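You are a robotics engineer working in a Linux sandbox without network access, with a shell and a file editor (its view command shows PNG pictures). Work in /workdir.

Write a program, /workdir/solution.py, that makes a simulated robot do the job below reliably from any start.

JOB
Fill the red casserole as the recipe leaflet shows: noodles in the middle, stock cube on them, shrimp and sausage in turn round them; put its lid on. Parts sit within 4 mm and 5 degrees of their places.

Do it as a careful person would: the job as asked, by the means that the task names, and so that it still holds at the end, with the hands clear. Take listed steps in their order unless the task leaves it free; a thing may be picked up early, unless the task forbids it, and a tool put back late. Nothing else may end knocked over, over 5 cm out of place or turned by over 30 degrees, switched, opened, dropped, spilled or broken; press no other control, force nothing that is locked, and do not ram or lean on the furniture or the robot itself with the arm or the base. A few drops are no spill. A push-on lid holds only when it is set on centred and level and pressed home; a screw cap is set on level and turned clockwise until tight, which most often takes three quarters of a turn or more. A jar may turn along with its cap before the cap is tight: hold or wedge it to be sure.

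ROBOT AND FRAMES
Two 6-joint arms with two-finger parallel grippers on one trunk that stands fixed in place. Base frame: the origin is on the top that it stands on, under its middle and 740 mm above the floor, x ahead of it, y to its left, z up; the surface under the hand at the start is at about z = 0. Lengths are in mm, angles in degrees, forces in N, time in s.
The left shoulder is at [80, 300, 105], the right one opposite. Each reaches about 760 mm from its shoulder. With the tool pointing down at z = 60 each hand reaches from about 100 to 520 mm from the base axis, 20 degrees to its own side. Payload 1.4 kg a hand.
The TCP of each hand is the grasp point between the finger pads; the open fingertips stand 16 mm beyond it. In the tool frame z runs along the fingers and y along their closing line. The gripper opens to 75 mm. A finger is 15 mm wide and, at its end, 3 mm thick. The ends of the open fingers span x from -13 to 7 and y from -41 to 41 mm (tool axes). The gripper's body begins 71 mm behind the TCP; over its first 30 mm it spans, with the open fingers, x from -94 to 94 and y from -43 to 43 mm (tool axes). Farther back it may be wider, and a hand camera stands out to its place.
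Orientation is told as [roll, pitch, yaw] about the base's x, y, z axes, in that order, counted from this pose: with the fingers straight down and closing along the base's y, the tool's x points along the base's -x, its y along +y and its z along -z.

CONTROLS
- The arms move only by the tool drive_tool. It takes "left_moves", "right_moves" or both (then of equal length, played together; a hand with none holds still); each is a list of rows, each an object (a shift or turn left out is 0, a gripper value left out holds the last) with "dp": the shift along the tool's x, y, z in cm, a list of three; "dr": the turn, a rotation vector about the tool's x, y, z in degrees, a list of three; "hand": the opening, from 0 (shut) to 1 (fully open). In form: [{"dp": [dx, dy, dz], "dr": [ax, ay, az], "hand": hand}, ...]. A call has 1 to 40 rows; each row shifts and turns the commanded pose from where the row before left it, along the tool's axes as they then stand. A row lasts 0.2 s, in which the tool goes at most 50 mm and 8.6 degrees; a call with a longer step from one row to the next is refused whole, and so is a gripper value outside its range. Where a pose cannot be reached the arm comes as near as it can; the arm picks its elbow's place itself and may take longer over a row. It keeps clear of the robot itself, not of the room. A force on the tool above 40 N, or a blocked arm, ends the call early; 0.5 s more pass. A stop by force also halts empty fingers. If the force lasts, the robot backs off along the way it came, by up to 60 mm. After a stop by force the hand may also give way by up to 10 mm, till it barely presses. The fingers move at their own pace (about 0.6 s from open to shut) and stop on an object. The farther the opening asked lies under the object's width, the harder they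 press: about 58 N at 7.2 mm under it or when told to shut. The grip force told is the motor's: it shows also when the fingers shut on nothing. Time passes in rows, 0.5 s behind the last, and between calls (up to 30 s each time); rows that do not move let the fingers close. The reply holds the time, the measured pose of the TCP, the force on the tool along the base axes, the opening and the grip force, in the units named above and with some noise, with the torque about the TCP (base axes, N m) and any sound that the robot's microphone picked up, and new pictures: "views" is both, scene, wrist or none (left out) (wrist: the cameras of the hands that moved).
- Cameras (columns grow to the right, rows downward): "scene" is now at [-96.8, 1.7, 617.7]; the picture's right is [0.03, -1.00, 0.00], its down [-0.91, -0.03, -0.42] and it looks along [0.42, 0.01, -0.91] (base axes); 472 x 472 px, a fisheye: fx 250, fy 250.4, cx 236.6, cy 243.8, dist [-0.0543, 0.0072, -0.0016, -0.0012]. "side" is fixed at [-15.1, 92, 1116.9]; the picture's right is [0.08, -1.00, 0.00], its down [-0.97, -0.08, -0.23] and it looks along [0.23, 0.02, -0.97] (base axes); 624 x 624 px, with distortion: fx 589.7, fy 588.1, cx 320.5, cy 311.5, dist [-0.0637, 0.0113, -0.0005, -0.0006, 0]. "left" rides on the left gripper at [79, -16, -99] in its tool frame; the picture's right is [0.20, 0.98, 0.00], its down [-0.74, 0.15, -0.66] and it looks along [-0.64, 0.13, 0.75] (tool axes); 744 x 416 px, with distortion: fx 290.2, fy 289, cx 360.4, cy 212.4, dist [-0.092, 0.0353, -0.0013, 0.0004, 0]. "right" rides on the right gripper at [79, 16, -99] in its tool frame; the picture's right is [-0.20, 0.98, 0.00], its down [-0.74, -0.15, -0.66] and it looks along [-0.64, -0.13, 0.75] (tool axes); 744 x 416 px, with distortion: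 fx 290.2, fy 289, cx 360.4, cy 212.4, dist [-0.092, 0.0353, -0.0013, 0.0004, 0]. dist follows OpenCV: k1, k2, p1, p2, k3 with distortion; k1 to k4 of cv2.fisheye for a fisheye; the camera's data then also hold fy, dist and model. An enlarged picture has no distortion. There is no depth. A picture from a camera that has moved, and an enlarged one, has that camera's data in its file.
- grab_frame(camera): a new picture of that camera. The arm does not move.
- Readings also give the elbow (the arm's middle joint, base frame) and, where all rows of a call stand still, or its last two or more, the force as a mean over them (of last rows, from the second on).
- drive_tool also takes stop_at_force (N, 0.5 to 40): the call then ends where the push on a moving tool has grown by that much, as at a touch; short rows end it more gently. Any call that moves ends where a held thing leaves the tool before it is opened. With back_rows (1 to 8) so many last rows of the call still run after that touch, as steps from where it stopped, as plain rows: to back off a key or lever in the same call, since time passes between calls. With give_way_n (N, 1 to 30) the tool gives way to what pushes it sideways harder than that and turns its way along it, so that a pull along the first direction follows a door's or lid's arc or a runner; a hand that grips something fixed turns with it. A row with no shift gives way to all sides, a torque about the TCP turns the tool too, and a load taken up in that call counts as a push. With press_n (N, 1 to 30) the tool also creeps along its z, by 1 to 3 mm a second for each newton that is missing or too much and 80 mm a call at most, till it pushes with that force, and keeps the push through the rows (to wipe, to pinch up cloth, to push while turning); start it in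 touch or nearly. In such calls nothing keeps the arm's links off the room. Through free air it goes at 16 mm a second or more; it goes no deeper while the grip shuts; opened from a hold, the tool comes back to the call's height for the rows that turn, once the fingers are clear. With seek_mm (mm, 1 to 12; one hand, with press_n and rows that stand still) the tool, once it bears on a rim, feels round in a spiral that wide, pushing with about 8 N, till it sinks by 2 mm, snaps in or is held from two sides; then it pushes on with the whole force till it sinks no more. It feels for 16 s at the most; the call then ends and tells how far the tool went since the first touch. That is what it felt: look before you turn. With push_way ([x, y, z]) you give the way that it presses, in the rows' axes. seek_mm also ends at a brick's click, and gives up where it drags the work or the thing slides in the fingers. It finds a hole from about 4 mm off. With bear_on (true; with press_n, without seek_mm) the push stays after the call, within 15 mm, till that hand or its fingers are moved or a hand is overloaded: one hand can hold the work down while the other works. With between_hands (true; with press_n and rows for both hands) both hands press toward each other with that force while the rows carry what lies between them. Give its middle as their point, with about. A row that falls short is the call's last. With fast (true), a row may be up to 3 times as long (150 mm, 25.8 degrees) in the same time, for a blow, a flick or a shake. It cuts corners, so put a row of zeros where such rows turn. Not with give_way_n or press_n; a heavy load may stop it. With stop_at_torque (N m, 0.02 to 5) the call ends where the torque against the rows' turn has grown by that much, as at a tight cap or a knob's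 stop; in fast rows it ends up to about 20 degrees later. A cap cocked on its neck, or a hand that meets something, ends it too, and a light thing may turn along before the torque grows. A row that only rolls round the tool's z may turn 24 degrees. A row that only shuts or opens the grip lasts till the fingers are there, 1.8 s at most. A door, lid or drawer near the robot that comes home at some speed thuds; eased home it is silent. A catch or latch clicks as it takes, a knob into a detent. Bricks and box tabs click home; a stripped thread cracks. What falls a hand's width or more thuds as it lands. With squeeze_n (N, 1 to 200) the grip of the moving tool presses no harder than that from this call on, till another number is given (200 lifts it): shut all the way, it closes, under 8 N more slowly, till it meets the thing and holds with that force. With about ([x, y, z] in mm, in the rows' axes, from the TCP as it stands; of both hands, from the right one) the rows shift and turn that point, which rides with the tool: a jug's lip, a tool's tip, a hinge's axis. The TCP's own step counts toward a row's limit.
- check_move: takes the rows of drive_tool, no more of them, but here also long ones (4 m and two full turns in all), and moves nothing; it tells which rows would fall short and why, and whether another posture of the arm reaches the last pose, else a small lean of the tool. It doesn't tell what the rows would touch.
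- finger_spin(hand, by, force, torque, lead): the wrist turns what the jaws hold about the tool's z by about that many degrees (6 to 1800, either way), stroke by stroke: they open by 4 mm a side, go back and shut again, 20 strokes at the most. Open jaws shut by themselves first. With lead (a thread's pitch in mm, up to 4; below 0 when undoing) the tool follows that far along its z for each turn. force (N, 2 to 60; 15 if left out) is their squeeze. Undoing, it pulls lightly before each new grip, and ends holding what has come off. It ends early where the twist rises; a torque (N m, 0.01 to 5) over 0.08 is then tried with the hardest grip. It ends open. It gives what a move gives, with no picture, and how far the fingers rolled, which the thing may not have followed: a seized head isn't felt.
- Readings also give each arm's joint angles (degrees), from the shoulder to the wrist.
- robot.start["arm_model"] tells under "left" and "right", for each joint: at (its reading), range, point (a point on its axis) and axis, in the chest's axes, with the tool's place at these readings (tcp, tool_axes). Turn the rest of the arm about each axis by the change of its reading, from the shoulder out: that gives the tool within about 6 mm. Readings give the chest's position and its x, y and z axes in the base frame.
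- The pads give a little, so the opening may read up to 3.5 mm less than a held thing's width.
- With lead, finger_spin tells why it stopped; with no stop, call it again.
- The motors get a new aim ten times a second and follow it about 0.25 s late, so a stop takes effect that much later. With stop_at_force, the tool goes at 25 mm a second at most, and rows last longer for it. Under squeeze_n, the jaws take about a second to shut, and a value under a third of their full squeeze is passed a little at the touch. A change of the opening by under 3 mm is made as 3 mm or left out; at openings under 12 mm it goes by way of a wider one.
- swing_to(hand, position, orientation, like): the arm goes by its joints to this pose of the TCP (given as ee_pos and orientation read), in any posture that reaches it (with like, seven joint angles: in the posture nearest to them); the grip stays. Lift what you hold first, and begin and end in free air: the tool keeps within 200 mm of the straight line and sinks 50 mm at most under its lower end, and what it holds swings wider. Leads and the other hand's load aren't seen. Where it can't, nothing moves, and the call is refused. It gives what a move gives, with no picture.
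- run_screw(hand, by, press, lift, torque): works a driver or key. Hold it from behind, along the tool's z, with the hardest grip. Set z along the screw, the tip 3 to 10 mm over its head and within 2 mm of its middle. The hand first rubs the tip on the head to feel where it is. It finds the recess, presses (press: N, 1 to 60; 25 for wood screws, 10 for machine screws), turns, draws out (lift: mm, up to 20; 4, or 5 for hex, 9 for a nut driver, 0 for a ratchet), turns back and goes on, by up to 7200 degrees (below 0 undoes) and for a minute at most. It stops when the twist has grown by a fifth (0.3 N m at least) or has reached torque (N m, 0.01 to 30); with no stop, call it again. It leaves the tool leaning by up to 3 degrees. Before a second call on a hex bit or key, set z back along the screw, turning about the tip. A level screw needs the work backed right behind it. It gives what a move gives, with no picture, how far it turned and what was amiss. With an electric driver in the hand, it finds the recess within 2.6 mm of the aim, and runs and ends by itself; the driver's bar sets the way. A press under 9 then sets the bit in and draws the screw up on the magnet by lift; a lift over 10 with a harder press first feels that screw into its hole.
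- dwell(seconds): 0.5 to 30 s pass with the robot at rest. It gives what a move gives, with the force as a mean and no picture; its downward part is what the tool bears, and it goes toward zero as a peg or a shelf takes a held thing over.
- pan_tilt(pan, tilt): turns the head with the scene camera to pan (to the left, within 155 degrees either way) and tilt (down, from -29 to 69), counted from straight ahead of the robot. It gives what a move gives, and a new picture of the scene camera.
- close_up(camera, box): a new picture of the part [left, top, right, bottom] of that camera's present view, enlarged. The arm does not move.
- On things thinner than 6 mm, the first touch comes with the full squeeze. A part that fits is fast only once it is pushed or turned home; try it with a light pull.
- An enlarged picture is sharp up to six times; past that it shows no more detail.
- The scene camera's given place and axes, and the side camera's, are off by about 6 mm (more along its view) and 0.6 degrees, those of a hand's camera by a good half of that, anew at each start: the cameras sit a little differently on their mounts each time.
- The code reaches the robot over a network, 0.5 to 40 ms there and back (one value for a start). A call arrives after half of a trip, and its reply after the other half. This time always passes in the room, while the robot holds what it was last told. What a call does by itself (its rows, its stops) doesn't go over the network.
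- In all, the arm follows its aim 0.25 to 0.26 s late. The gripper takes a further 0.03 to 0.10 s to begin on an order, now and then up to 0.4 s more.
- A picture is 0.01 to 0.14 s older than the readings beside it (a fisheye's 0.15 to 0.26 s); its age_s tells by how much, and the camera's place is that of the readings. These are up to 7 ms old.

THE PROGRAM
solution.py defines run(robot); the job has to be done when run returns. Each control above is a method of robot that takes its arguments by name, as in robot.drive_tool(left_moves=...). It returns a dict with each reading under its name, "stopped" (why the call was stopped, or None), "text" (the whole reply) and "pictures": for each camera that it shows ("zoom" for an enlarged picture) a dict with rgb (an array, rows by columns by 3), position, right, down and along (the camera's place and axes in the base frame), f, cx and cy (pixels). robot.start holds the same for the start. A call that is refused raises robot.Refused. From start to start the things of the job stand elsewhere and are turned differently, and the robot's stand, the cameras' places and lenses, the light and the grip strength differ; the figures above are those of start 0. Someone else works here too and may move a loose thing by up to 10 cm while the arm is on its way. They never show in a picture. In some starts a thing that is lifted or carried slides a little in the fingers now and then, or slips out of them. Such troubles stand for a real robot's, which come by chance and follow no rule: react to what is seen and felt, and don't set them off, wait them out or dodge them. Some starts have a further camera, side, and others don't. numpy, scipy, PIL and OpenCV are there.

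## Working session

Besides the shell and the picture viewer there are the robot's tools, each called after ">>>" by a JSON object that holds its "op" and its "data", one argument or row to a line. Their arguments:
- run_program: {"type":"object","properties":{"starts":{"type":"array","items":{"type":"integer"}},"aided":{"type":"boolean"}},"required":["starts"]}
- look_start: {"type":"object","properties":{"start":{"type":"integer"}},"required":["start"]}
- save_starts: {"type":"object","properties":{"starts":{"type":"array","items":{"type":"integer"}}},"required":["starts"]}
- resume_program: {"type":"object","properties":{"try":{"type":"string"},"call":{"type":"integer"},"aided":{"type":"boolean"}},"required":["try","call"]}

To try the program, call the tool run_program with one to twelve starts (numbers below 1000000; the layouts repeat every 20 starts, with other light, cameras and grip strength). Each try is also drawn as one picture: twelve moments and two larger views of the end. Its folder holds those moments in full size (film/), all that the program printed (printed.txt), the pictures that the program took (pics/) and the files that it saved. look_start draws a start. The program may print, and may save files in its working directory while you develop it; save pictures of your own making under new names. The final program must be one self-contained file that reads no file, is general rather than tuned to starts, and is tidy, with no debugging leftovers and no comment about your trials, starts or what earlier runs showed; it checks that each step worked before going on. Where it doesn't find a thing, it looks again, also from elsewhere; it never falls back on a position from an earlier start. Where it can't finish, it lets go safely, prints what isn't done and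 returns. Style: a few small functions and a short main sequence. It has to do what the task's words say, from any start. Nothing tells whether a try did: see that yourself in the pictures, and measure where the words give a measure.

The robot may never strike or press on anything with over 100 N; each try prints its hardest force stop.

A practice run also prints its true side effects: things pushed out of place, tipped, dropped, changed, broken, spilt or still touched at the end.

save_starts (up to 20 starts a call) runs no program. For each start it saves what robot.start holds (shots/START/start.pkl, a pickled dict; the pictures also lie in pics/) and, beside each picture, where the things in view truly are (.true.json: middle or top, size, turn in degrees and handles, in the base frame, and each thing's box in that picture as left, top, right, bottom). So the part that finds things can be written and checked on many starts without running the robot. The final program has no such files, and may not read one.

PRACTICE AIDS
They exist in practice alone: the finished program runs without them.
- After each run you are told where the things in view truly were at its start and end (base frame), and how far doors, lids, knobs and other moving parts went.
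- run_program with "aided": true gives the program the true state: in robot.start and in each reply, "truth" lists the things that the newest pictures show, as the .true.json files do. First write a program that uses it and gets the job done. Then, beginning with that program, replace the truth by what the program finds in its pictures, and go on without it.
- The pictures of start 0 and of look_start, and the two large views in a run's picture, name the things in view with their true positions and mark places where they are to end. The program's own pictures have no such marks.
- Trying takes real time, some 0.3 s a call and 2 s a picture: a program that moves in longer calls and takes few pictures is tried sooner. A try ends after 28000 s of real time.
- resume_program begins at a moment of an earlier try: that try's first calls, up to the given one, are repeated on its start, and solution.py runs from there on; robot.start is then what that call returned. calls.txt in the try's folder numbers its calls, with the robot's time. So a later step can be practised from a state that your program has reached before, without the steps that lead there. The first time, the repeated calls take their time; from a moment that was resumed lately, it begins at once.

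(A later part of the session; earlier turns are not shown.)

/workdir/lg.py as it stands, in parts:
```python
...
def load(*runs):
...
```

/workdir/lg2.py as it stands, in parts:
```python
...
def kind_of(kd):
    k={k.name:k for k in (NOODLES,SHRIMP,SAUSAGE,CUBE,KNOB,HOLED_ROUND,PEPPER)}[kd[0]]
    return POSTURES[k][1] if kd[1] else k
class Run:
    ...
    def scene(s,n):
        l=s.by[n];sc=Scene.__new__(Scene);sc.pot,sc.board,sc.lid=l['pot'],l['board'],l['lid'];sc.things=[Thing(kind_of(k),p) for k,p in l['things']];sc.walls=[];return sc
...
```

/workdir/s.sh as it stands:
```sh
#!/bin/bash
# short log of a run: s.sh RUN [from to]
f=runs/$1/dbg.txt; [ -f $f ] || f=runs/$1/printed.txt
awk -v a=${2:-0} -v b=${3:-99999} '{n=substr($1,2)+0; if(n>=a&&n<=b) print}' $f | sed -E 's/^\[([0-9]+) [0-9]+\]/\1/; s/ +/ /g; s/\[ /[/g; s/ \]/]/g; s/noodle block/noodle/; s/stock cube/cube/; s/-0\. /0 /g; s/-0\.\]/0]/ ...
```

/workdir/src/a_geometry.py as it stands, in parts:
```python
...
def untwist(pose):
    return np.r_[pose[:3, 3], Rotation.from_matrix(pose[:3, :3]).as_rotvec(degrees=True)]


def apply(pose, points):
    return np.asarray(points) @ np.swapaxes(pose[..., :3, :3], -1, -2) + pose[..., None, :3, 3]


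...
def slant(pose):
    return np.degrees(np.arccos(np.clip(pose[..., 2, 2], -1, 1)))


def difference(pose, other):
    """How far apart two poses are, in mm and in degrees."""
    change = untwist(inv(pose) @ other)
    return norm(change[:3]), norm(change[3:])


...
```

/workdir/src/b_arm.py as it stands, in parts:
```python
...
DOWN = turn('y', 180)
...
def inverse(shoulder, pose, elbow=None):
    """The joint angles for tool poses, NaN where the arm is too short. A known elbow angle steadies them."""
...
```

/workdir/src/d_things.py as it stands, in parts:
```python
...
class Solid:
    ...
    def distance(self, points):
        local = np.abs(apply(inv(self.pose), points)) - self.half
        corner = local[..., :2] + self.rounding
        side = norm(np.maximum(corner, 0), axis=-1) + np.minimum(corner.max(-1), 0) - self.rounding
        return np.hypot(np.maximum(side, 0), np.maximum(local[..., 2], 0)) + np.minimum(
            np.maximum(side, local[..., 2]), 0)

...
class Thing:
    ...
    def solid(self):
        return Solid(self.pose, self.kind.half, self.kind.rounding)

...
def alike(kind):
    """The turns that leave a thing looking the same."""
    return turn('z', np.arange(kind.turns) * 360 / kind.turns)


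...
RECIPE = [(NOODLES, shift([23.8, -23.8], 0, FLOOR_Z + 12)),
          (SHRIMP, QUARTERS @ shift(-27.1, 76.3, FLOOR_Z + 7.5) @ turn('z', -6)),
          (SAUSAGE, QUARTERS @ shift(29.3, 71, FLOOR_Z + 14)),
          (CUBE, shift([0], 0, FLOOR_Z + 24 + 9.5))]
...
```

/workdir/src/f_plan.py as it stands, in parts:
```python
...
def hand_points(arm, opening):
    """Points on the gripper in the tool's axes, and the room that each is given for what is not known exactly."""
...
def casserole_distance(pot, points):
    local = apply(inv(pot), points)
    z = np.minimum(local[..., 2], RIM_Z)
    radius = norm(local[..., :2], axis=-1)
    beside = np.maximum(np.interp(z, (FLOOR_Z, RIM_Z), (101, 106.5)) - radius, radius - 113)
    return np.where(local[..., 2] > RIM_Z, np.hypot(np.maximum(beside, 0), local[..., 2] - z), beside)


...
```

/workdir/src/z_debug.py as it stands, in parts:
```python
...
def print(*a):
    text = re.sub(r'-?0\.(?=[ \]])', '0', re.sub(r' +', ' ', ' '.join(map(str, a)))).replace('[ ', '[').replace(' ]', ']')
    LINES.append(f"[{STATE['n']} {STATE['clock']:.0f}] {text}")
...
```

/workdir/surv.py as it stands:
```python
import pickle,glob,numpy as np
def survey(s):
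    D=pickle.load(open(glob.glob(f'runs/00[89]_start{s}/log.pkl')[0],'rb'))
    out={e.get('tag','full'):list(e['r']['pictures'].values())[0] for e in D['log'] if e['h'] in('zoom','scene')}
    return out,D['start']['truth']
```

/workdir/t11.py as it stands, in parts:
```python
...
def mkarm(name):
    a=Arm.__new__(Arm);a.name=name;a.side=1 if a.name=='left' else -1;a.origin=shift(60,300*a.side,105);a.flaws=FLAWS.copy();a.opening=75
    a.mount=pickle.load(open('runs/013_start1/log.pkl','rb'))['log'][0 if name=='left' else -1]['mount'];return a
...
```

View /workdir/v/a.png

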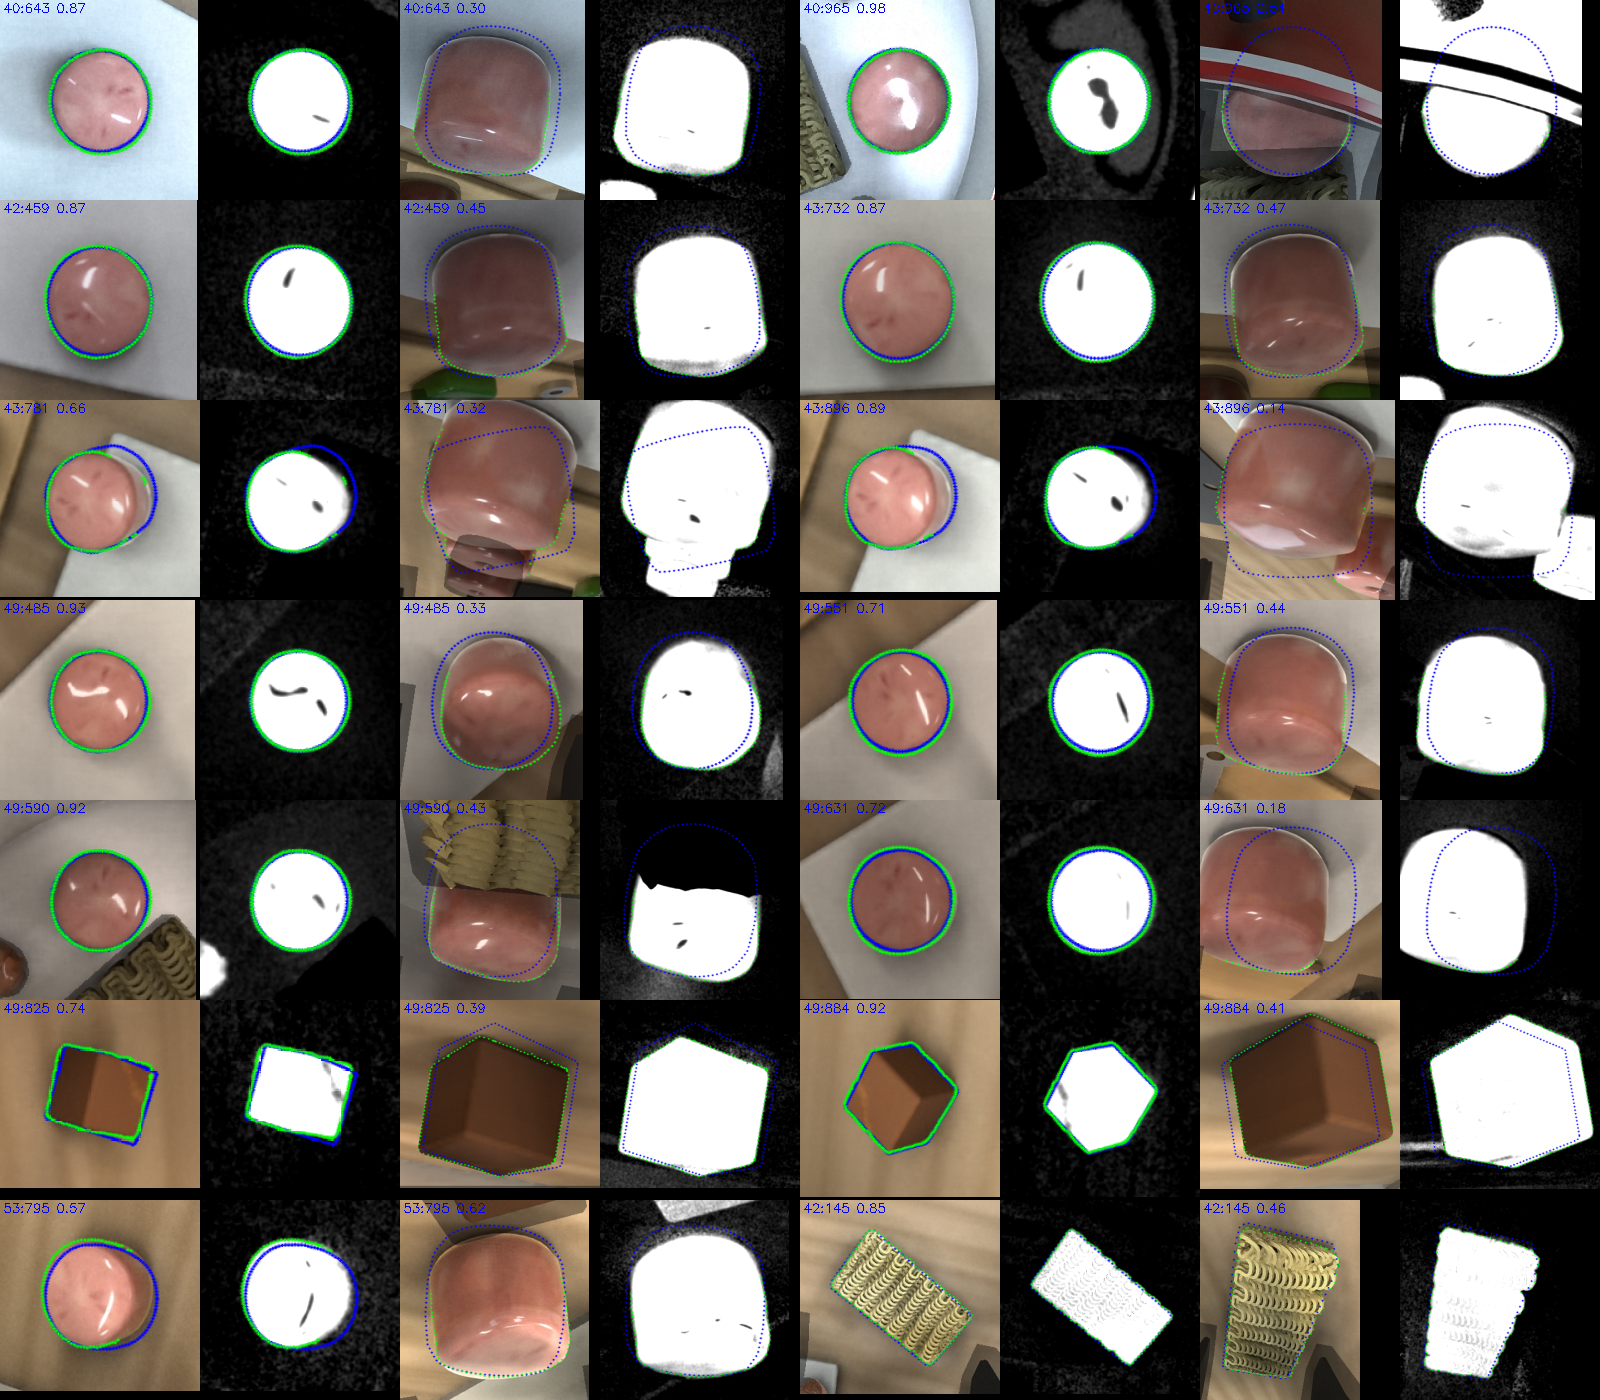

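```bash
cd /workdir && for s in 40 42 43 46 49 53; do echo == $s; grep -B3 -h "bears on" runs/028_start$s/dbg.txt | grep -v "bears on\|^--\| ring" | sed -E 's/^\[([0-9]+) [0-9]+\]/\1/; s/ +/ /g' | cut -c1-130; done
```

```text
== 40
106 meas noo tilt 0.0 q 0.66 <-1.1 -0.7 -1.5 1 t0>
106 hover [0.4 1. 1.1 0 0 -0.2] cost 46 tool 28.0
111 BLOCKED Blocked [2.4 1.6 -17.4 0.3]
411 meas shr tilt 0.0 q 0.91 <-0.4 0.1 -1.6 -0 t0>
411 hover [0.3 -0.5 0.4 0 0 -0.3] cost 44 tool 0.0
416 BLOCKED Blocked [1.8 -1.2 -7.4 0]
== 42
112 held [1.8 -1.8 -2.6 -5.5 0.4 2.4] 0.69 43.1 <3.8 -0.9 -6.6 0 t5>
120 BLOCKED Blocked [-0.3 -1.4 -6.1 -0.1]
628 no0.73 no0.11 sh0.33 sh0.55 sh0.34 sh0.42 sa0.13 sa0.35 sa0.52
629 move sausage [674. -193. 14.] right 36 -> [345. -46. 23.] 0.0
631 size sausage [-2.1 -0.2 0] 0.94
== 43
821 no0.33 no0.60 sh0.40 sh0.42 sh0.51 sh0.18 sa0.47 sa0.22 sa0.51
822 move sausage [156. -284. 23.] left 41 -> [321. 9. 19.] 0.0
825 size sausage [-0.4 0.5 0] 0.92
== 46
== 49
752 no0.62 no0.18 sh0.40 sh0.56 sh0.68 sh0.23 sa0.45 sa0.55 sa0.35 sa0.63
753 move stock cube [656. 16. 9.] left 50 -> [285. -15. 18.] 0.0
755 size stock cube [7.1 -7.3 1.3] 0.9
782 no0.64 no0.30 sh0.38 sh0.56 sh0.66 sh0.31 sa0.37 sa0.63 sa0.46 sa0.64
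783 move stock cube [664. 8. 11.] left 113 -> [285. 43. 22.] 64.0
785 size stock cube [-8.4 7. -0.2] 0.98
845 no0.82 no0.35 sh0.44 sh0.55 sh0.66 sh0.30 sa0.69 sa0.35 sa0.51 sa0.36
846 move stock cube [655. 13. 11.] right 97 -> [285. 45. 22.] 56.0
848 size stock cube [0.3 -0.1 -1.1] 0.99
== 53
98 no0.30
99 move noodle block [437. 4. 21.] left 14 -> [330 164. 17.] 0.0
101 size noodle block [0.5 0.6 -0.4] 0.83
361 held [0.4 0.4 -1.4 0.7 -0.2 0] 0.87 39.2 <-1.0 0.2 -0.2 2 t0>
368 BLOCKED Blocked [0 0.4 -5.8 -0.1]
402 held [0.6 1.1 -1.3 0.5 0 -1.] 0.88 38.9 <-1.0 -0.5 -0.9 -0 t1>
407 BLOCKED Blocked [-1.9 0.9 -7.7 -0.1]
442 held [0.4 1.2 -1.2 0.6 -0.5 -1.4] 0.88 39.4 <-1.7 -0.8 -0.5 -1 t1>
448 BLOCKED Blocked [-1.2 4. -8.1 -0.1]
512 held [0.6 1.6 -1.3 0.5 -0.6 -1.9] 0.87 39.2 <-1.0 -1.5 -0.1 -1 t0>
518 BLOCKED Blocked [1.1 1.1 -6.2 0]
935 held [0.2 1.4 -1.5 0.4 -0.5 -0.5] 0.86 38.6 <-1.5 -0.7 -0.6 0 t0>
940 BLOCKED Blocked [1.3 0.6 -7.2 0]
978 held [0.6 1.6 -1.1 0.7 -1.1 -2.6] 0.85 38.6 <-2.2 -1.3 -1.7 -3 t2>
984 BLOCKED Blocked [-0.5 1.1 -6.6 -0.1]
1023 held [0.2 1.1 -1.2 0.3 -0.3 -0.7] 0.89 38.9 <-1.0 -1.0 -1.0 0 t1>
1028 BLOCKED Blocked [0.1 2.2 -8. -0.2]
1067 held [0.4 2.3 -1.4 0.2 0.1 -0.4] 0.88 39.2 <-0.9 -2.2 -0.7 0 t1>
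1073 BLOCKED Blocked [0.2 5. -8.1 0]
1143 held [0.5 1.5 -1.1 0.5 -0.3 -1.4] 0.87 38.6 <-1.4 -1.5 -0.4 -1 t1>
1150 BLOCKED Blocked [-0.4 0.4 -5.6 0]
```

```bash
cd /workdir && W=230 ./s.sh 028_start49 215 290; sed -n '228,238p' runs/028_start49/calls.txt | cut -c1-260
```

```text
221 meas shr tilt 0.0 q 0.88 <2.0 -0.5 -0.4 2 t0>
221 hover [-0.2 0.1 -0.3 0 0 -2.1] cost 30 tool 0.0
227 grip 39.3 of 41.3 left [-0.4 -0.4 -1.4 -0.2 0.1 0.1] <2.0 -0.5 -0.5 2 t0> <3.0 -0.5 -0.5 3 t1>
230 held [1.2 -0.1 -1.1 1.3 0.1 -0.8] 0.89 39.3 <1.5 -0.0 -1.1 3 t1>
230 ring [-0.2 0.2 0.3 0 0 0] 81
236 STOP None ["row 1 (row 1: the arm can't take that pose from this posture; short by 0.0 mm and 4.0 degrees)"] [-16.6 4.5 125.6 51.2 -1.6 -22.9] [-16.9 3.2 125.3 48.9 0.1 -23.5]
237 Looking again: the left arm was stopped: it fell short
252 ring [-0.6 -1.5 -0.2 -0.1 0.2 0.1] 104
256 insp sh0.9<0.7 -0.9 -0.6 0 t0>
257 no0.64 no0.38 sh0.35 sh0.51
258 move shrimp [317 -5 17] left 67 -> [180 -15 8] 0.0
260 size shrimp [1.5 0.1 0.1] 0.91
268 meas shr tilt 0.0 q 0.81 <2.6 -1.8 -2.6 -0 t0>
268 hover [0.2 0.9 0.1 0 0 0.3] cost 65 tool 0.0
273 grip 38.6 of 42.7 left [0.4 0.4 -0.9 0.1 0.3 0.5] <2.5 -0.9 -1.1 -0 t0> <4.5 -1.8 -1.1 -3 t0>
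276 held [-0.6 0.9 -1.8 -2.2 1 0.2] 0.9 38.6 <5.1 -0.6 -0.8 -3 t1>
282 STOP None ["row 1 (row 1: the arm can't take that pose from this posture; short by 0.0 mm and 4.0 degrees)"] [-64.9 23.3 103.6 53.6 -0.9 -63.2] [-65.5 21.8 103.1 51.7 0.2 -64.2]
283 Looking again: the left arm was stopped: it fell short
228 302.3 s drive_tool
229 306.4 s drive_tool
230 306.4 s close_up
231 309.1 s drive_tool
232 310.0 s drive_tool
233 311.0 s drive_tool
234 311.9 s drive_tool
235 312.8 s drive_tool
236 314.2 s drive_tool
237 314.9 s swing_to
238 317.2 s drive_tool
```

```bash
cd /workdir && W=150 ./s.sh 028_start53 340 560 | grep -v " ring\| size\| hover"; echo; W=150 ./s.sh 028_start53 820 1200 | grep -v " ring\| size\| hover\| meas"
```

```text
343 no0.69 no0.48 sh0.28 sh0.42
344 move shrimp [273 29 17] left 77 -> [357 124 12] 0.0
353 meas shr tilt 0.0 q 0.77 <0.4 -0.8 1.2 1 t0>
358 grip 39.2 of 42.5 left [2.2 1.2 -0.3 -0.2 0.9 0.1] <0.9 -0.6 -0.3 1 t0> <-0.1 -0.6 -0.3 2 t0>
361 held [0.4 0.4 -1.4 0.7 -0.2 0] 0.87 39.2 <-1.0 0.2 -0.2 2 t0>
368 BLOCKED Blocked [0 0.4 -5.8 -0.1]
368 Looking again: the left hand bears on something
386 insp sh0.8<-0.5 -0.9 -0.6 -0 t0>
387 no0.68 no0.60 sh0.28 sh0.41
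388 move shrimp [222 20 17] left 70 -> [357 124 12] 0.0
395 meas shr tilt 0.0 q 0.86 <-0.8 -0.6 -1.6 -0 t0>
399 grip 38.9 of 42.5 left [-0.5 -0.6 -0.8 0.4 0.2 -0.2] <-0.6 -0.3 -0.6 -0 t0> <-0.6 0.7 -0.6 -0 t0>
402 held [0.6 1.1 -1.3 0.5 0 -1] 0.88 38.9 <-1.0 -0.5 -0.9 -0 t1>
407 BLOCKED Blocked [-1.9 0.9 -7.7 -0.1]
407 Looking again: the left hand bears on something
425 insp sh0.8<-0.3 -0.9 -0.6 -0 t0>
426 no0.70 no0.77 sh0.29 sh0.43
427 move shrimp [221 19 17] left 74 -> [357 124 12] 0.0
434 meas shr tilt 0.0 q 0.86 <-0.5 -0.3 -1.3 -0 t0>
439 grip 39.4 of 42.5 left [0.2 -0.6 -0.8 0.4 0.2 0.5] <-0.3 -0.1 -0.6 -0 t0> <-0.3 -0.1 -0.6 -1 t0>
442 held [0.4 1.2 -1.2 0.6 -0.5 -1.4] 0.88 39.4 <-1.7 -0.8 -0.5 -1 t1>
448 BLOCKED Blocked [-1.2 4 -8.1 -0.1]
448 Looking again: the left hand bears on something
466 insp sh0.8<-0.4 -0.8 -0.6 -0 t0>
467 no0.69 no1.03 sh0.32 sh0.44
467 push left [23 0] 3.9 0.95 4.0 <0.3 -4.2 2.3 -0 t0>
483 pushed <-0.7 -1.2 2.3 -0 t0>
490 insp sh0.8<-0.5 -0.8 -0.6 0 t0>
495 no0.72 no0.44 sh0.29 sh0.41
496 move shrimp [223 18 17] left 62 -> [357 124 12] 0.0
503 meas shr tilt 0.0 q 0.88 <-1.3 -0.7 -1.3 0 t0>
509 grip 38.9 of 42.5 left [1.2 -1.7 -0.5 0.5 0.6 0] <-1.1 -0.5 -0.6 0 t0> <-1.1 1.5 -0.6 -1 t0>
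512 held [0.6 1.6 -1.3 0.5 -0.6 -1.9] 0.87 39.2 <-1.0 -1.5 -0.1 -1 t0>
518 BLOCKED Blocked [1.1 1.1 -6.2 0]
518 Looking again: the left hand bears on something
536 insp sh0.8<-0.3 -1.0 -0.7 -0 t0>
537 no0.68 no0.43 sh0.28 sh0.46
538 move shrimp [223 19 17] left 51 -> [357 124 12] 0.0
545 meas shr tilt 0.0 q 0.8 <0.0 -1.4 0.9 -1 t0>
554 BLOCKED Blocked [-0.8 0.1 -1.9 0.1]
555 grip 38.6 of 41.8 left [-1.5 -0.1 -1.2 -0.1 0.1 0.3] <0.4 -1.0 0.6 -1 t0> <0.4 -1.0 0.6 0 t0>
558 held [1.4 -0.3 -0.4 1.9 -2.2 0.5] 0.57 38.6 <-1.4 -1.4 0.5 1 t3>

831 insp sa0.8<-0.2 1.2 0.0 0 t0>
836 no0.24 no0.39 sh0.17 sh0.44 sh0.92 sh0.75 sa0.14 sa0.11 sa0.59
837 move shrimp [355 121 13] left 133 -> [357 124 12] 0.0
854 grip 38.3 of 41.8 left [-1.2 1.3 0 0.1 0.1 0.2] <-0.7 -1.4 -0.6 -1 t0> <0.3 -1.4 -0.6 -1 t1>
857 held [1.2 0.4 -0.7 1.5 0 -0.7] 0.78 38.3 <-2.5 -2.1 0.1 -2 t1>
857 Looking again: the shrimp sits too badly in the fingers
878 insp sa0.9<0.1 0.4 0.0 0 t0>
879 no0.43 no0.49 sh0.28 sh0.44 sh0.26 sa0.14 sa0.39 sa0.48
880 move shrimp [345 -28 17] right 97 -> [240 20 16] 0.0
901 BLOCKED Blocked [-0.8 -2.4 -2.2 0.1]
902 grip 38.9 of 42.7 left [1 1.7 -2.2 -0.1 0.3 0.1] <0.5 1.1 -0.5 -0 t0> <1.5 1.1 -0.5 -1 t0>
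905 held [-0.3 0 -1.5 -1.3 1.2 0] 0.91 38.9 <0.4 -0.2 -0.6 -2 t1>
913 down [0.8 -0.2 0.3 -0.8 -0.2 -0.1] error [0 0 0] <0.3 0.5 -0.5 -1 t1> <0.3 0.5 -0.5 -1 t0>
918 no0.43 no0.49 sh0.28 sh0.44 sh0.26 sa0.14 sa0.39 sa0.48
919 move shrimp [239 20 17] left 63 -> [357 124 12] 0.0
932 grip 38.6 of 42.5 left [0.4 -0.3 -0.7 0.5 0.3 0.5] <-0.2 0.0 -0.6 1 t0> <-0.2 0.0 -0.6 1 t0>
935 held [0.2 1.4 -1.5 0.4 -0.5 -0.5] 0.86 38.6 <-1.5 -0.7 -0.6 0 t0>
940 BLOCKED Blocked [1.3 0.6 -7.2 0]
940 Looking again: the left hand bears on something
962 insp sa0.9<0.2 0.5 0.0 0 t0>
963 no0.46 no0.53 sh0.32 sh0.48 sh0.26 sa0.16 sa0.40 sa0.45
964 move shrimp [238 19 17] left 63 -> [357 124 12] 0.0
975 grip 38.3 of 42.5 left [0.8 -0.6 -0.4 0.4 0.4 -0.4] <-0.3 -1.1 -0.5 0 t0> <-0.3 0.9 -0.5 -1 t0>
978 held [0.6 1.6 -1.1 0.7 -1.1 -2.6] 0.85 38.6 <-2.2 -1.3 -1.7 -3 t2>
984 BLOCKED Blocked [-0.5 1.1 -6.6 -0.1]
984 Looking again: the left hand bears on something
1006 insp sa0.9<0.2 0.5 0.1 0 t0>
1007 no0.41 no0.62 sh0.25 sh0.45 sh0.29 sa0.15 sa0.39 sa0.44
1008 move shrimp [237 21 17] left 64 -> [357 124 12] 0.0
1020 grip 38.9 of 42.5 left [0.6 -0.6 -0.6 0.8 0.5 0.6] <-0.2 0.3 -0.6 0 t0> <-0.2 0.3 -0.6 0 t0>
1023 held [0.2 1.1 -1.2 0.3 -0.3 -0.7] 0.89 38.9 <-1.0 -1.0 -1.0 0 t1>
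1028 BLOCKED Blocked [0.1 2.2 -8 -0.2]
1028 Looking again: the left hand bears on something
1050 insp sa0.9<0.2 0.6 0.1 0 t0>
1051 no0.44 no0.83 sh0.28 sh0.41 sh0.31 sa0.14 sa0.36 sa0.46
1052 move shrimp [238 23 17] left 85 -> [357 124 12] 0.0
1064 grip 39.2 of 42.5 left [1.2 -0.4 -0.4 0.7 0.4 0.7] <-0.2 -0.2 -0.7 0 t0> <-0.2 -0.2 -0.7 0 t0>
1067 held [0.4 2.3 -1.4 0.2 0.1 -0.4] 0.88 39.2 <-0.9 -2.2 -0.7 0 t1>
1073 BLOCKED Blocked [0.2 5 -8.1 0]
1073 Looking again: the left hand bears on something
1095 insp sa0.9<0.2 0.5 0.1 0 t0>
1096 no0.46 no0.99 sh0.28 sh0.48 sh0.30 sa0.13 sa0.38 sa0.46
1096 push left [23 0] 3.9 0.95 4.0 <-0.4 -3.2 4.3 0 t0>
1109 pushed <-1.4 -0.2 4.3 1 t0>
1120 insp sa0.9<0.3 0.7 0.1 0 t0>
1125 no0.35 no0.36 sh0.28 sh0.43 sh0.27 sa0.15 sa0.37 sa0.43
1126 move shrimp [238 24 17] left 63 -> [357 124 12] 0.0
1140 grip 38.6 of 42.5 left [0.4 -0.8 -0.7 0.4 0.1 0.1] <-0.7 -1.0 -0.5 0 t0> <-0.7 1.0 -0.5 -1 t0>
1143 held [0.5 1.5 -1.1 0.5 -0.3 -1.4] 0.87 38.6 <-1.4 -1.5 -0.4 -1 t1>
1150 BLOCKED Blocked [-0.4 0.4 -5.6 0]
1150 Looking again: the left hand bears on something
1172 insp sa0.9<0.1 0.3 0.1 0 t0>
1173 no0.30 no0.29 sh0.26 sh0.44 sh0.23 sa0.17 sa0.43 sa0.48
1174 move shrimp [237 25 17] left 63 -> [357 124 12] 0.0
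1186 grip 39.7 of 42.5 left [0.5 0.1 -0.7 0.2 0.3 0.1] <-0.3 0.1 -0.6 1 t0> <-0.3 0.1 -0.6 -0 t1>
1189 held [0.6 1.3 -1.4 0.7 -0.4 -1.1] 0.88 39.7 <-1.2 -0.6 -0.3 -1 t1>
1196 BLOCKED Blocked [0.1 1.4 -4.9 -0.1]
1199 down [0 1.4 4.9 0.1 -0.2 0.1] error [0 0 0] <-1.1 -2.7 4.5 0 t1> <-1.1 -2.7 -0.5 0 t0>
```

```bash
cd /workdir && cat > t65.py <<'EOF'
from lg2 import *
from t11 import mkarm
R=Run(sys.argv[1])
for n in map(int,sys.argv[2:]):
    l=R.by[n];sc=R.scene(n);arm=mkarm(l['arm']);arm.flaws=l['flaws'];arm.mount=l['mount']
    k=kind_of(l['load'][0]);hold=l['load'][1]
    goals=np.vstack((sc.pot@dict(RECIPE)[k])[:,None]@alike(k));now=l['tool']@hold
    goal=min(goals,key=lambda g:norm((g-now)[:2,3])+difference(g,now)[1])
    tool=goal@inv(hold);print(n,'goal',(inv(sc.pot)@goal)[:3,3],'tilt',slant(tool@DOWN).round(),'joints',inverse(arm.shoulder,tool),'hold',untwist(hold@DOWN))
    hand,m=hand_points(arm,l['opening']);P=apply(tool,hand)
    for nm,d in [('pot',casserole_distance(sc.pot,P))]+[(t.kind.name,t.solid.distance(P)) for t in sc.things]:
        if (d-m).min()<4: print('   ',nm,[(hand[i].round().tolist(),apply(inv(sc.pot),P[i])[0].round().tolist(),round(d[i],1)) for i in (d-m).argsort()[:3]])
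EOF
python3 t65.py 028_start53 361 402 442 558 935 1189
```

```text
361 goal [76.3 27.1 12.5] tilt 13.0 joints [ -19.7   17.   113.3   46.6   12.8 -107.2] hold [ -1.9   0.2   9.5  10.  -10.2 -86.7]
    pot [([7.0, -23.0, 16.0], [88.0, 49.0, 8.0], np.float64(0.7)), ([7.0, -23.0, 10.0], [86.0, 50.0, 14.0], np.float64(2.1)), ([7.0, -24.0, 3.0], [85.0, 51.0, 21.0], np.float64(3.6))]
    noodle block [([-30.0, 25.0, -12.0], [42.0, 4.0, 27.0], np.float64(-0.5)), ([-23.0, 24.0, -4.0], [51.0, 4.0, 21.0], np.float64(3.0)), ([-37.0, 28.0, -20.0], [34.0, 2.0, 33.0], np.float64(5.7))]
402 goal [76.3 27.1 12.5] tilt 12.0 joints [ -19.7   16.4  113.9   46.2   11.9 -107.5] hold [  1.    0.2  10.    9.  -10.  -86.4]
    pot [([7.0, -22.0, 16.0], [85.0, 49.0, 8.0], np.float64(3.4)), ([7.0, -23.0, 10.0], [83.0, 50.0, 14.0], np.float64(4.7)), ([7.0, -24.0, 3.0], [82.0, 51.0, 21.0], np.float64(6.2))]
    noodle block [([-23.0, 24.0, -4.0], [48.0, 4.0, 21.0], np.float64(-0.5)), ([-30.0, 25.0, -12.0], [40.0, 4.0, 27.0], np.float64(-0.2)), ([-37.0, 28.0, -20.0], [31.0, 1.0, 34.0], np.float64(6.2))]
442 goal [76.3 27.1 12.5] tilt 12.0 joints [ -19.8   16.5  113.7   46.3   11.9 -107. ] hold [  0.3   0.2  10.    8.9 -10.1 -87.1]
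    pot [([7.0, -23.0, 16.0], [85.0, 50.0, 8.0], np.float64(2.5)), ([7.0, -23.0, 10.0], [84.0, 50.0, 14.0], np.float64(3.8)), ([7.0, -24.0, 3.0], [83.0, 51.0, 21.0], np.float64(5.3))]
    noodle block [([-23.0, 24.0, -4.0], [49.0, 4.0, 21.0], np.float64(-0.7)), ([-30.0, 25.0, -12.0], [40.0, 4.0, 27.0], np.float64(0.3)), ([-37.0, 28.0, -20.0], [32.0, 2.0, 34.0], np.float64(6.7))]
558 goal [76.3 27.1 12.5] tilt 41.0 joints [-20.1  11.3 120.7  29.2  37.3  60.3] hold [ 2.8 -0.5 11.6 35.3 29.8 94.1]
    pot [([-6.0, 22.0, 16.0], [85.0, 50.0, 15.0], np.float64(3.4)), ([-11.0, 23.0, 10.0], [85.0, 51.0, 23.0], np.float64(3.9)), ([-17.0, 23.0, 3.0], [85.0, 51.0, 32.0], np.float64(4.4))]
935 goal [76.3 27.1 12.5] tilt 12.0 joints [ -19.8   16.5  113.8   46.1   12.  -106.9] hold [  0.    0.2   9.9   9.  -10.3 -87.1]
    pot [([7.0, -22.0, 16.0], [86.0, 49.0, 8.0], np.float64(2.5)), ([7.0, -23.0, 10.0], [84.0, 50.0, 14.0], np.float64(3.8)), ([7.0, -23.0, 3.0], [83.0, 50.0, 21.0], np.float64(5.3))]
    noodle block [([-23.0, 24.0, -4.0], [49.0, 5.0, 21.0], np.float64(0.7)), ([-30.0, 25.0, -12.0], [41.0, 4.0, 27.0], np.float64(1.7)), ([-37.0, 28.0, -20.0], [32.0, 2.0, 33.0], np.float64(8.1))]
    sausage [([-37.0, -28.0, -20.0], [35.0, 57.0, 34.0], np.float64(1.0)), ([-44.0, -31.0, -28.0], [27.0, 61.0, 40.0], np.float64(7.4)), ([-30.0, -25.0, -12.0], [44.0, 54.0, 28.0], np.float64(7.1))]
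1189 goal [76.3 27.1 12.5] tilt 12.0 joints [ -19.8   16.6  113.5   46.5   12.1 -107.3] hold [ -0.    0.2   9.9   9.2 -10.  -86.7]
    pot [([7.0, -23.0, 16.0], [86.0, 50.0, 8.0], np.float64(2.2)), ([7.0, -23.0, 10.0], [84.0, 50.0, 14.0], np.float64(3.5)), ([7.0, -24.0, 3.0], [83.0, 51.0, 21.0], np.float64(5.0))]
    noodle block [([-23.0, 25.0, -4.0], [49.0, 4.0, 21.0], np.float64(2.3)), ([-30.0, 25.0, -12.0], [41.0, 4.0, 27.0], np.float64(2.7)), ([-37.0, 28.0, -20.0], [32.0, 1.0, 34.0], np.float64(9.1))]
    sausage [([-37.0, -28.0, -20.0], [35.0, 58.0, 34.0], np.float64(1.0)), ([-30.0, -25.0, -12.0], [43.0, 54.0, 28.0], np.float64(6.8)), ([-44.0, -31.0, -28.0], [27.0, 61.0, 40.0], np.float64(7.3))]
```

```bash
cd /workdir && cat > t66.py <<'EOF'
import pickle,sys,numpy as np
np.set_printoptions(precision=1,suppress=True,linewidth=170)
for a in sys.argv[1:]:
    name,arm,lo,hi=a.split(':');C,N=pickle.load(open(f'runs/{name}/calls.pkl','rb'));print('--',a)
    for c in C:
        if int(lo)<=c[0]<=int(hi) and c[4][arm+'_force'] is not None and c[1]!='close_up': print(c[0],c[1][:5],np.array(c[4][arm+'_joint angles'])[[0,1,3,4,5,6]],np.array(c[4][arm+'_force']),c[4][arm+'_opening'])
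EOF
python3 t66.py 028_start40:right:100:111 028_start42:right:632:637 028_start43:left:826:832 028_start49:left:757:762 028_start49:right:850:855 028_start53:left:102:107 028_start53:left:362:368
```

```text
-- 028_start40:right:100:111
100 drive [ 12.9  47.2  57.3  51.7  73.2 -27. ] [14.8  4.1  3.2] 74.5
101 drive [ 12.9  47.2  57.3  51.6  73.6 -27.2] [13.8  2.8  0.9] 74.4
102 drive [ 12.9  47.2  57.3  51.6  73.6 -27.3] [ 8.2  1.9 -0.6] 74.4
103 drive [ 13.   46.9  57.4  51.5  73.8 -27. ] [14.7  2.9  1.2] 74.5
104 drive [ 12.9  46.7  57.4  51.5  73.9 -27.1] [10.3  2.5 -0.4] 74.4
105 drive [ 12.9  46.6  57.4  51.4  73.4 -27.2] [14.2  3.4  1.5] 74.5
107 drive [ 13.3  46.8  59.2  49.5  73.9 -26.9] [-8.1 -1.8  4.5] 74.4
108 drive [ 13.3  46.9  59.2  49.5  73.5 -26.8] [-8.9 -3.1  3.9] 74.4
109 drive [ 13.3  46.9  59.2  49.4  73.5 -26.9] [-2.2 -1.9  5.1] 74.4
110 drive [ 13.3  46.9  59.2  49.4  73.5 -26.9] [-13.3  -3.5   2.7] 74.4
111 swing [ 13.2  46.8  59.2  49.6  73.5 -26.8] [-1.1 -0.4 -0.1] 74.4
-- 028_start42:right:632:637
633 drive [12.5 54.3 30.7 50.7 97.2  7.8] [-17.1  -3.9  -4.3] 75.0
634 drive [12.5 56.  27.5 50.2 97.2  7.8] [-14.2  -3.1  -4.2] 44.9
635 drive [12.2 51.  55.9 33.3 95.9  8.3] [16.5  4.4  0.4] 44.9
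636 drive [12.2 50.6 52.4 32.  96.1  8.2] [-1.9 -0.5 -2.7] 44.9
637 swing [12.3 50.8 52.1 32.  96.   8.2] [8.5 1.2 2.1] 44.9
-- 028_start43:left:826:832
827 drive [ 64.2  58.1  29.5  53.3  48.3 -40.3] [ 3.  -7.9  0.1] 74.5
828 drive [ 64.2  57.4  30.5  52.   48.  -40.5] [  7.5 -15.6   2.8] 43.6
829 drive [ 71.7  59.   34.6  54.   54.8 -34.1] [  5.  -12.1   0.9] 43.6
830 drive [ 71.8  59.8  33.7  56.8  54.1 -33.9] [-2.4  6.9  1.7] 43.6
831 drive [ 71.5  59.6  34.7  53.6  53.6 -33.5] [ 0.  -0.7  1.8] 43.6
832 swing [ 71.5  59.4  35.1  53.3  53.6 -33.5] [ 3.3 -7.3  2.4] 43.6
-- 028_start49:left:757:762
757 drive [ 42.8  62.9  24.6  63.6 123.2 -70.8] [ 9.6 -8.4  1.3] 74.9
758 drive [26.8 57.5 32.7 31.5 91.8  0.7] [-14.6   5.5  -3.6] 74.9
759 drive [26.6 58.4 29.9 30.8 91.8  0.8] [-11.    5.3  -3. ] 32.7
760 drive [27.4 64.3 34.6 33.1 92.   0.9] [17.8 -8.3  0.3] 32.7
761 drive [27.4 61.3 33.  29.2 91.8  0.9] [-10.4   6.5  -5. ] 32.7
762 swing [27.3 62.1 32.5 29.9 91.9  0.9] [ 9.8 -4.   1.4] 32.7
-- 028_start49:right:850:855
850 drive [25.  57.8 34.9 33.7 80.6 -6.9] [11.8  6.3  1.6] 74.9
851 drive [25.  57.7 35.  33.3 80.6 -6.9] [15.2  8.   3.5] 38.9
852 drive [25.4 68.5 24.2 38.6 81.1 -7.4] [-10.6  -6.   -0.6] 38.9
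853 drive [25.4 69.4 24.7 40.2 80.1 -6.8] [3.5 1.7 1. ] 38.9
854 drive [25.3 67.8 22.  38.2 79.6 -6.5] [-4.6 -3.  -3.4] 38.9
855 swing [25.3 67.9 22.3 38.  79.7 -6.6] [-3.9 -2.5 -1.5] 38.9
-- 028_start53:left:102:107
103 drive [ 40.1  47.5  37.   80.   82.2 -50.7] [ 14.2 -10.3   5.6] 75.1
104 drive [ 40.1  47.6  36.7  80.   82.3 -51. ] [ 3.2 -1.9 -0.2] 57.0
105 drive [ 40.2  53.8  36.5  80.9  81.4 -50.6] [ 6.6 -5.1  2.9] 57.0
106 drive [ 40.2  54.2  36.3  80.   82.  -51.1] [-2.2  1.8  2.6] 57.0
107 swing [ 40.1  54.4  36.1  80.1  81.9 -51.1] [-2.9  2.2 -2.5] 57.0
-- 028_start53:left:362:368
362 drive [ 20.1  15.2 111.2  51.9  78.5 103.3] [1.1 0.9 4.8] 39.2
363 drive [ 20.4  16.1 112.3  49.6  78.1 103.4] [1.4 2.4 4.9] 39.2
364 drive [ 20.4  16.2 112.5  49.3  78.2 103.5] [-0.4  1.2  5.2] 39.2
365 drive [ 20.4  16.2 112.5  49.2  78.3 103.4] [-0.5  1.5  7.1] 39.2
366 drive [ 20.4  16.3 112.5  49.2  78.3 103.4] [-1.6  0.7  8.8] 39.2
367 drive [ 20.4  16.3 112.5  49.1  78.3 103.3] [-0.7  0.6 10.5] 39.2
368 swing [ 20.3  16.2 112.5  49.1  77.9 103.3] [-0.9  0.6  2.3] 39.2
```

```bash
cd /workdir && cat t45.py; python3 t45.py $(ls runs | grep ^028)
```

```text
# measurement error of inspect: measured pose (in pot frame) against truth (in true pot frame)
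from lg2 import *
rows=[]
for name in sys.argv[1:]:
    R=Run(name);L=R.log
    for i,l in enumerate(L[:-1]):
        if 'inspect' in l['by'] and 'inspect' not in L[i+1]['by']:
            nx=L[i+1]
            j=i
            while 'inspect' in L[j-1]['by']: j-=1
            tr={}
            pot=None
            for m in L[j:i+1]:
                for t in m['truth'] or []:
                    if t['name']=='red casserole': pot=t
            T=L[j]['truth'] or []
            if pot is None: continue
            P=shift(*pot['centre'][:2])@turn('z',pot['yaw']);mine=l['pot'];P=min(P@turn('z',[0,180]),key=lambda p:difference(p,mine)[1])
            for kd,pose in nx['things']:
                k=kind_of(kd)
                if norm((pose-mine)[:2,3])>110: continue
                c=[(mine@inv(P)@shift(*t['centre'])@turn('z',t['yaw']),t['tilt']) for t in T if KN.get(t['name']) is k.family]
                if not c: continue
                tp,tilt=min(c,key=lambda p:norm((p[0]-pose)[:2,3]))
                per=360/k.family.turns
                dy=0 if k.family.turns>4 else (heading(pose)-heading(tp)+per/2)%per-per/2
                rows.append((name,l['n'],l['arm'],k.name,*((inv(tp)@pose)[:2,3] if k is SHRIMP else (pose-tp)[:2,3]),dy,tilt,tp[2,3],round(heading(inv(mine)@tp)/90)%4,tp,mine))
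import collections
G=collections.defaultdict(list)
for r in rows:
    if r[7]<3: G[r[3]].append(r[4:7])
for k,v in G.items():
    v=np.array(v);d=norm(v[:,:2],axis=1);print(k,len(v),'xy pct50/90/99',np.percentile(d,[50,90,99]),'yaw',np.percentile(abs(v[:,2]),[50,90,99]),'mean',v.mean(0))
G=collections.defaultdict(list)
for r in rows:
    if r[7]<3: G[r[0],r[2],r[3]].append(r[4:7])
for k in sorted(G):
    v=np.array(G[k]);print(*k,len(v),'mean',v.mean(0),'sd',v.std(0))
G=collections.defaultdict(list)
for r in rows:
    if r[7]<3 and r[3]=='shrimp': G[r[9]].append(r[4:7])
for k in sorted(G):
    v=np.array(G[k]);print('quarter',k,len(v),'mean',v.mean(0),'sd',v.std(0))
noodle block 326 xy pct50/90/99 [0.8 1.4 3. ] yaw [0.3 0.7 1.2] mean [ 0.2  0.4 -0.3]
shrimp 507 xy pct50/90/99 [0.7 1.3 1.7] yaw [0.4 1.  1.8] mean [ 0.2 -0.1 -0.3]
sausage 329 xy pct50/90/99 [0.9 1.6 2.2] yaw [0. 0. 0.] mean [0.2 0.3 0. ]
stock cube 4 xy pct50/90/99 [0.5 0.9 1. ] yaw [0.5 0.7 0.8] mean [ 0.4  0.  -0.4]
028_start40 left noodle block 28 mean [ 0.3 -0.6 -0.3] sd [0.4 0.6 0.3]
028_start40 left sausage 15 mean [-0.1  0.   0. ] sd [0.2 0.6 0. ]
028_start40 left shrimp 38 mean [-0.1  0.2  0.1] sd [0.8 1.  0.8]
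028_start40 left stock cube 1 mean [-0.   0.5 -0.5] sd [0. 0. 0.]
028_start40 right noodle block 14 mean [ 0.3  0.4 -0.1] sd [0.3 0.7 0.3]
028_start40 right sausage 10 mean [0.3 0.  0. ] sd [0.3 0.3 0. ]
028_start40 right shrimp 22 mean [-0.   0.1 -0.2] sd [0.4 0.4 0.5]
028_start42 left noodle block 68 mean [-0.   0.2  0. ] sd [0.3 0.5 0.2]
028_start42 left sausage 101 mean [-0.1  0.5  0. ] sd [0.5 0.4 0. ]
028_start42 left shrimp 118 mean [-0.  -0.3 -0.1] sd [0.6 0.5 0.4]
028_start42 right noodle block 6 mean [-0.1  0.7  0.1] sd [0.3 0.7 0.3]
028_start42 right sausage 9 mean [0.3 0.3 0. ] sd [0.4 0.6 0. ]
028_start42 right shrimp 12 mean [-0.  -0.1  0. ] sd [0.7 0.4 0.5]
028_start43 left noodle block 4 mean [-0.5 -0.2 -0.4] sd [0.3 0.5 0.5]
028_start43 left shrimp 3 mean [ 0.4  0.6 -0.6] sd [0.7 1.  0.5]
028_start43 right noodle block 48 mean [-0.1  0.6 -0.2] sd [0.3 0.5 0.3]
028_start43 right sausage 41 mean [0.4 0.8 0. ] sd [0.4 0.8 0. ]
028_start43 right shrimp 74 mean [ 0.1 -0.  -0.4] sd [0.3 0.2 0.4]
028_start43 right stock cube 1 mean [ 0.4  0.1 -0.5] sd [0. 0. 0.]
028_start46 left noodle block 6 mean [ 0.4 -0.6 -0.5] sd [0.3 0.3 0.2]
028_start46 left sausage 3 mean [ 0.2 -0.5  0. ] sd [0.9 0.4 0. ]
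028_start46 left shrimp 7 mean [ 0.5  0.1 -0.5] sd [0.3 0.4 0.3]
028_start46 right noodle block 29 mean [ 0.3 -0.5 -0.6] sd [0.3 0.2 0.3]
028_start46 right sausage 20 mean [ 0.4 -0.6  0. ] sd [0.5 0.8 0. ]
028_start46 right shrimp 42 mean [ 0.3 -0.1 -0.3] sd [0.7 0.4 0.4]
028_start46 right stock cube 1 mean [ 0.8 -0.7  0.2] sd [0. 0. 0.]
028_start49 left noodle block 43 mean [-0.1  1.1 -0.4] sd [0.6 0.3 0.3]
028_start49 left sausage 34 mean [0.2 0.6 0. ] sd [0.8 0.7 0. ]
028_start49 left shrimp 66 mean [ 0.4  0.2 -0.5] sd [0.5 0.6 0.7]
028_start49 left stock cube 1 mean [ 0.4  0.2 -0.8] sd [0. 0. 0.]
028_start53 left noodle block 70 mean [ 0.6  0.6 -0.3] sd [0.5 0.6 0.3]
028_start53 left sausage 80 mean [0.5 0.2 0. ] sd [0.5 0.7 0. ]
028_start53 left shrimp 105 mean [ 0.2 -0.2 -0.2] sd [0.5 0.4 0.6]
028_start53 right noodle block 10 mean [ 0.6  1.8 -0.6] sd [0.5 0.8 0.3]
028_start53 right sausage 16 mean [ 0.9 -0.   0. ] sd [0.8 1.  0. ]
028_start53 right shrimp 20 mean [ 0.6  0.1 -0.5] sd [0.6 0.7 0.7]
quarter 0 110 mean [-0.1 -0.2  0.3] sd [0.6 0.5 0.4]
quarter 1 135 mean [-0.2  0.  -0.2] sd [0.5 0.4 0.5]
quarter 2 139 mean [ 0.3  0.2 -0.3] sd [0.5 0.6 0.3]
quarter 3 123 mean [ 0.5 -0.4 -0.7] sd [0.4 0.6 0.6]
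```

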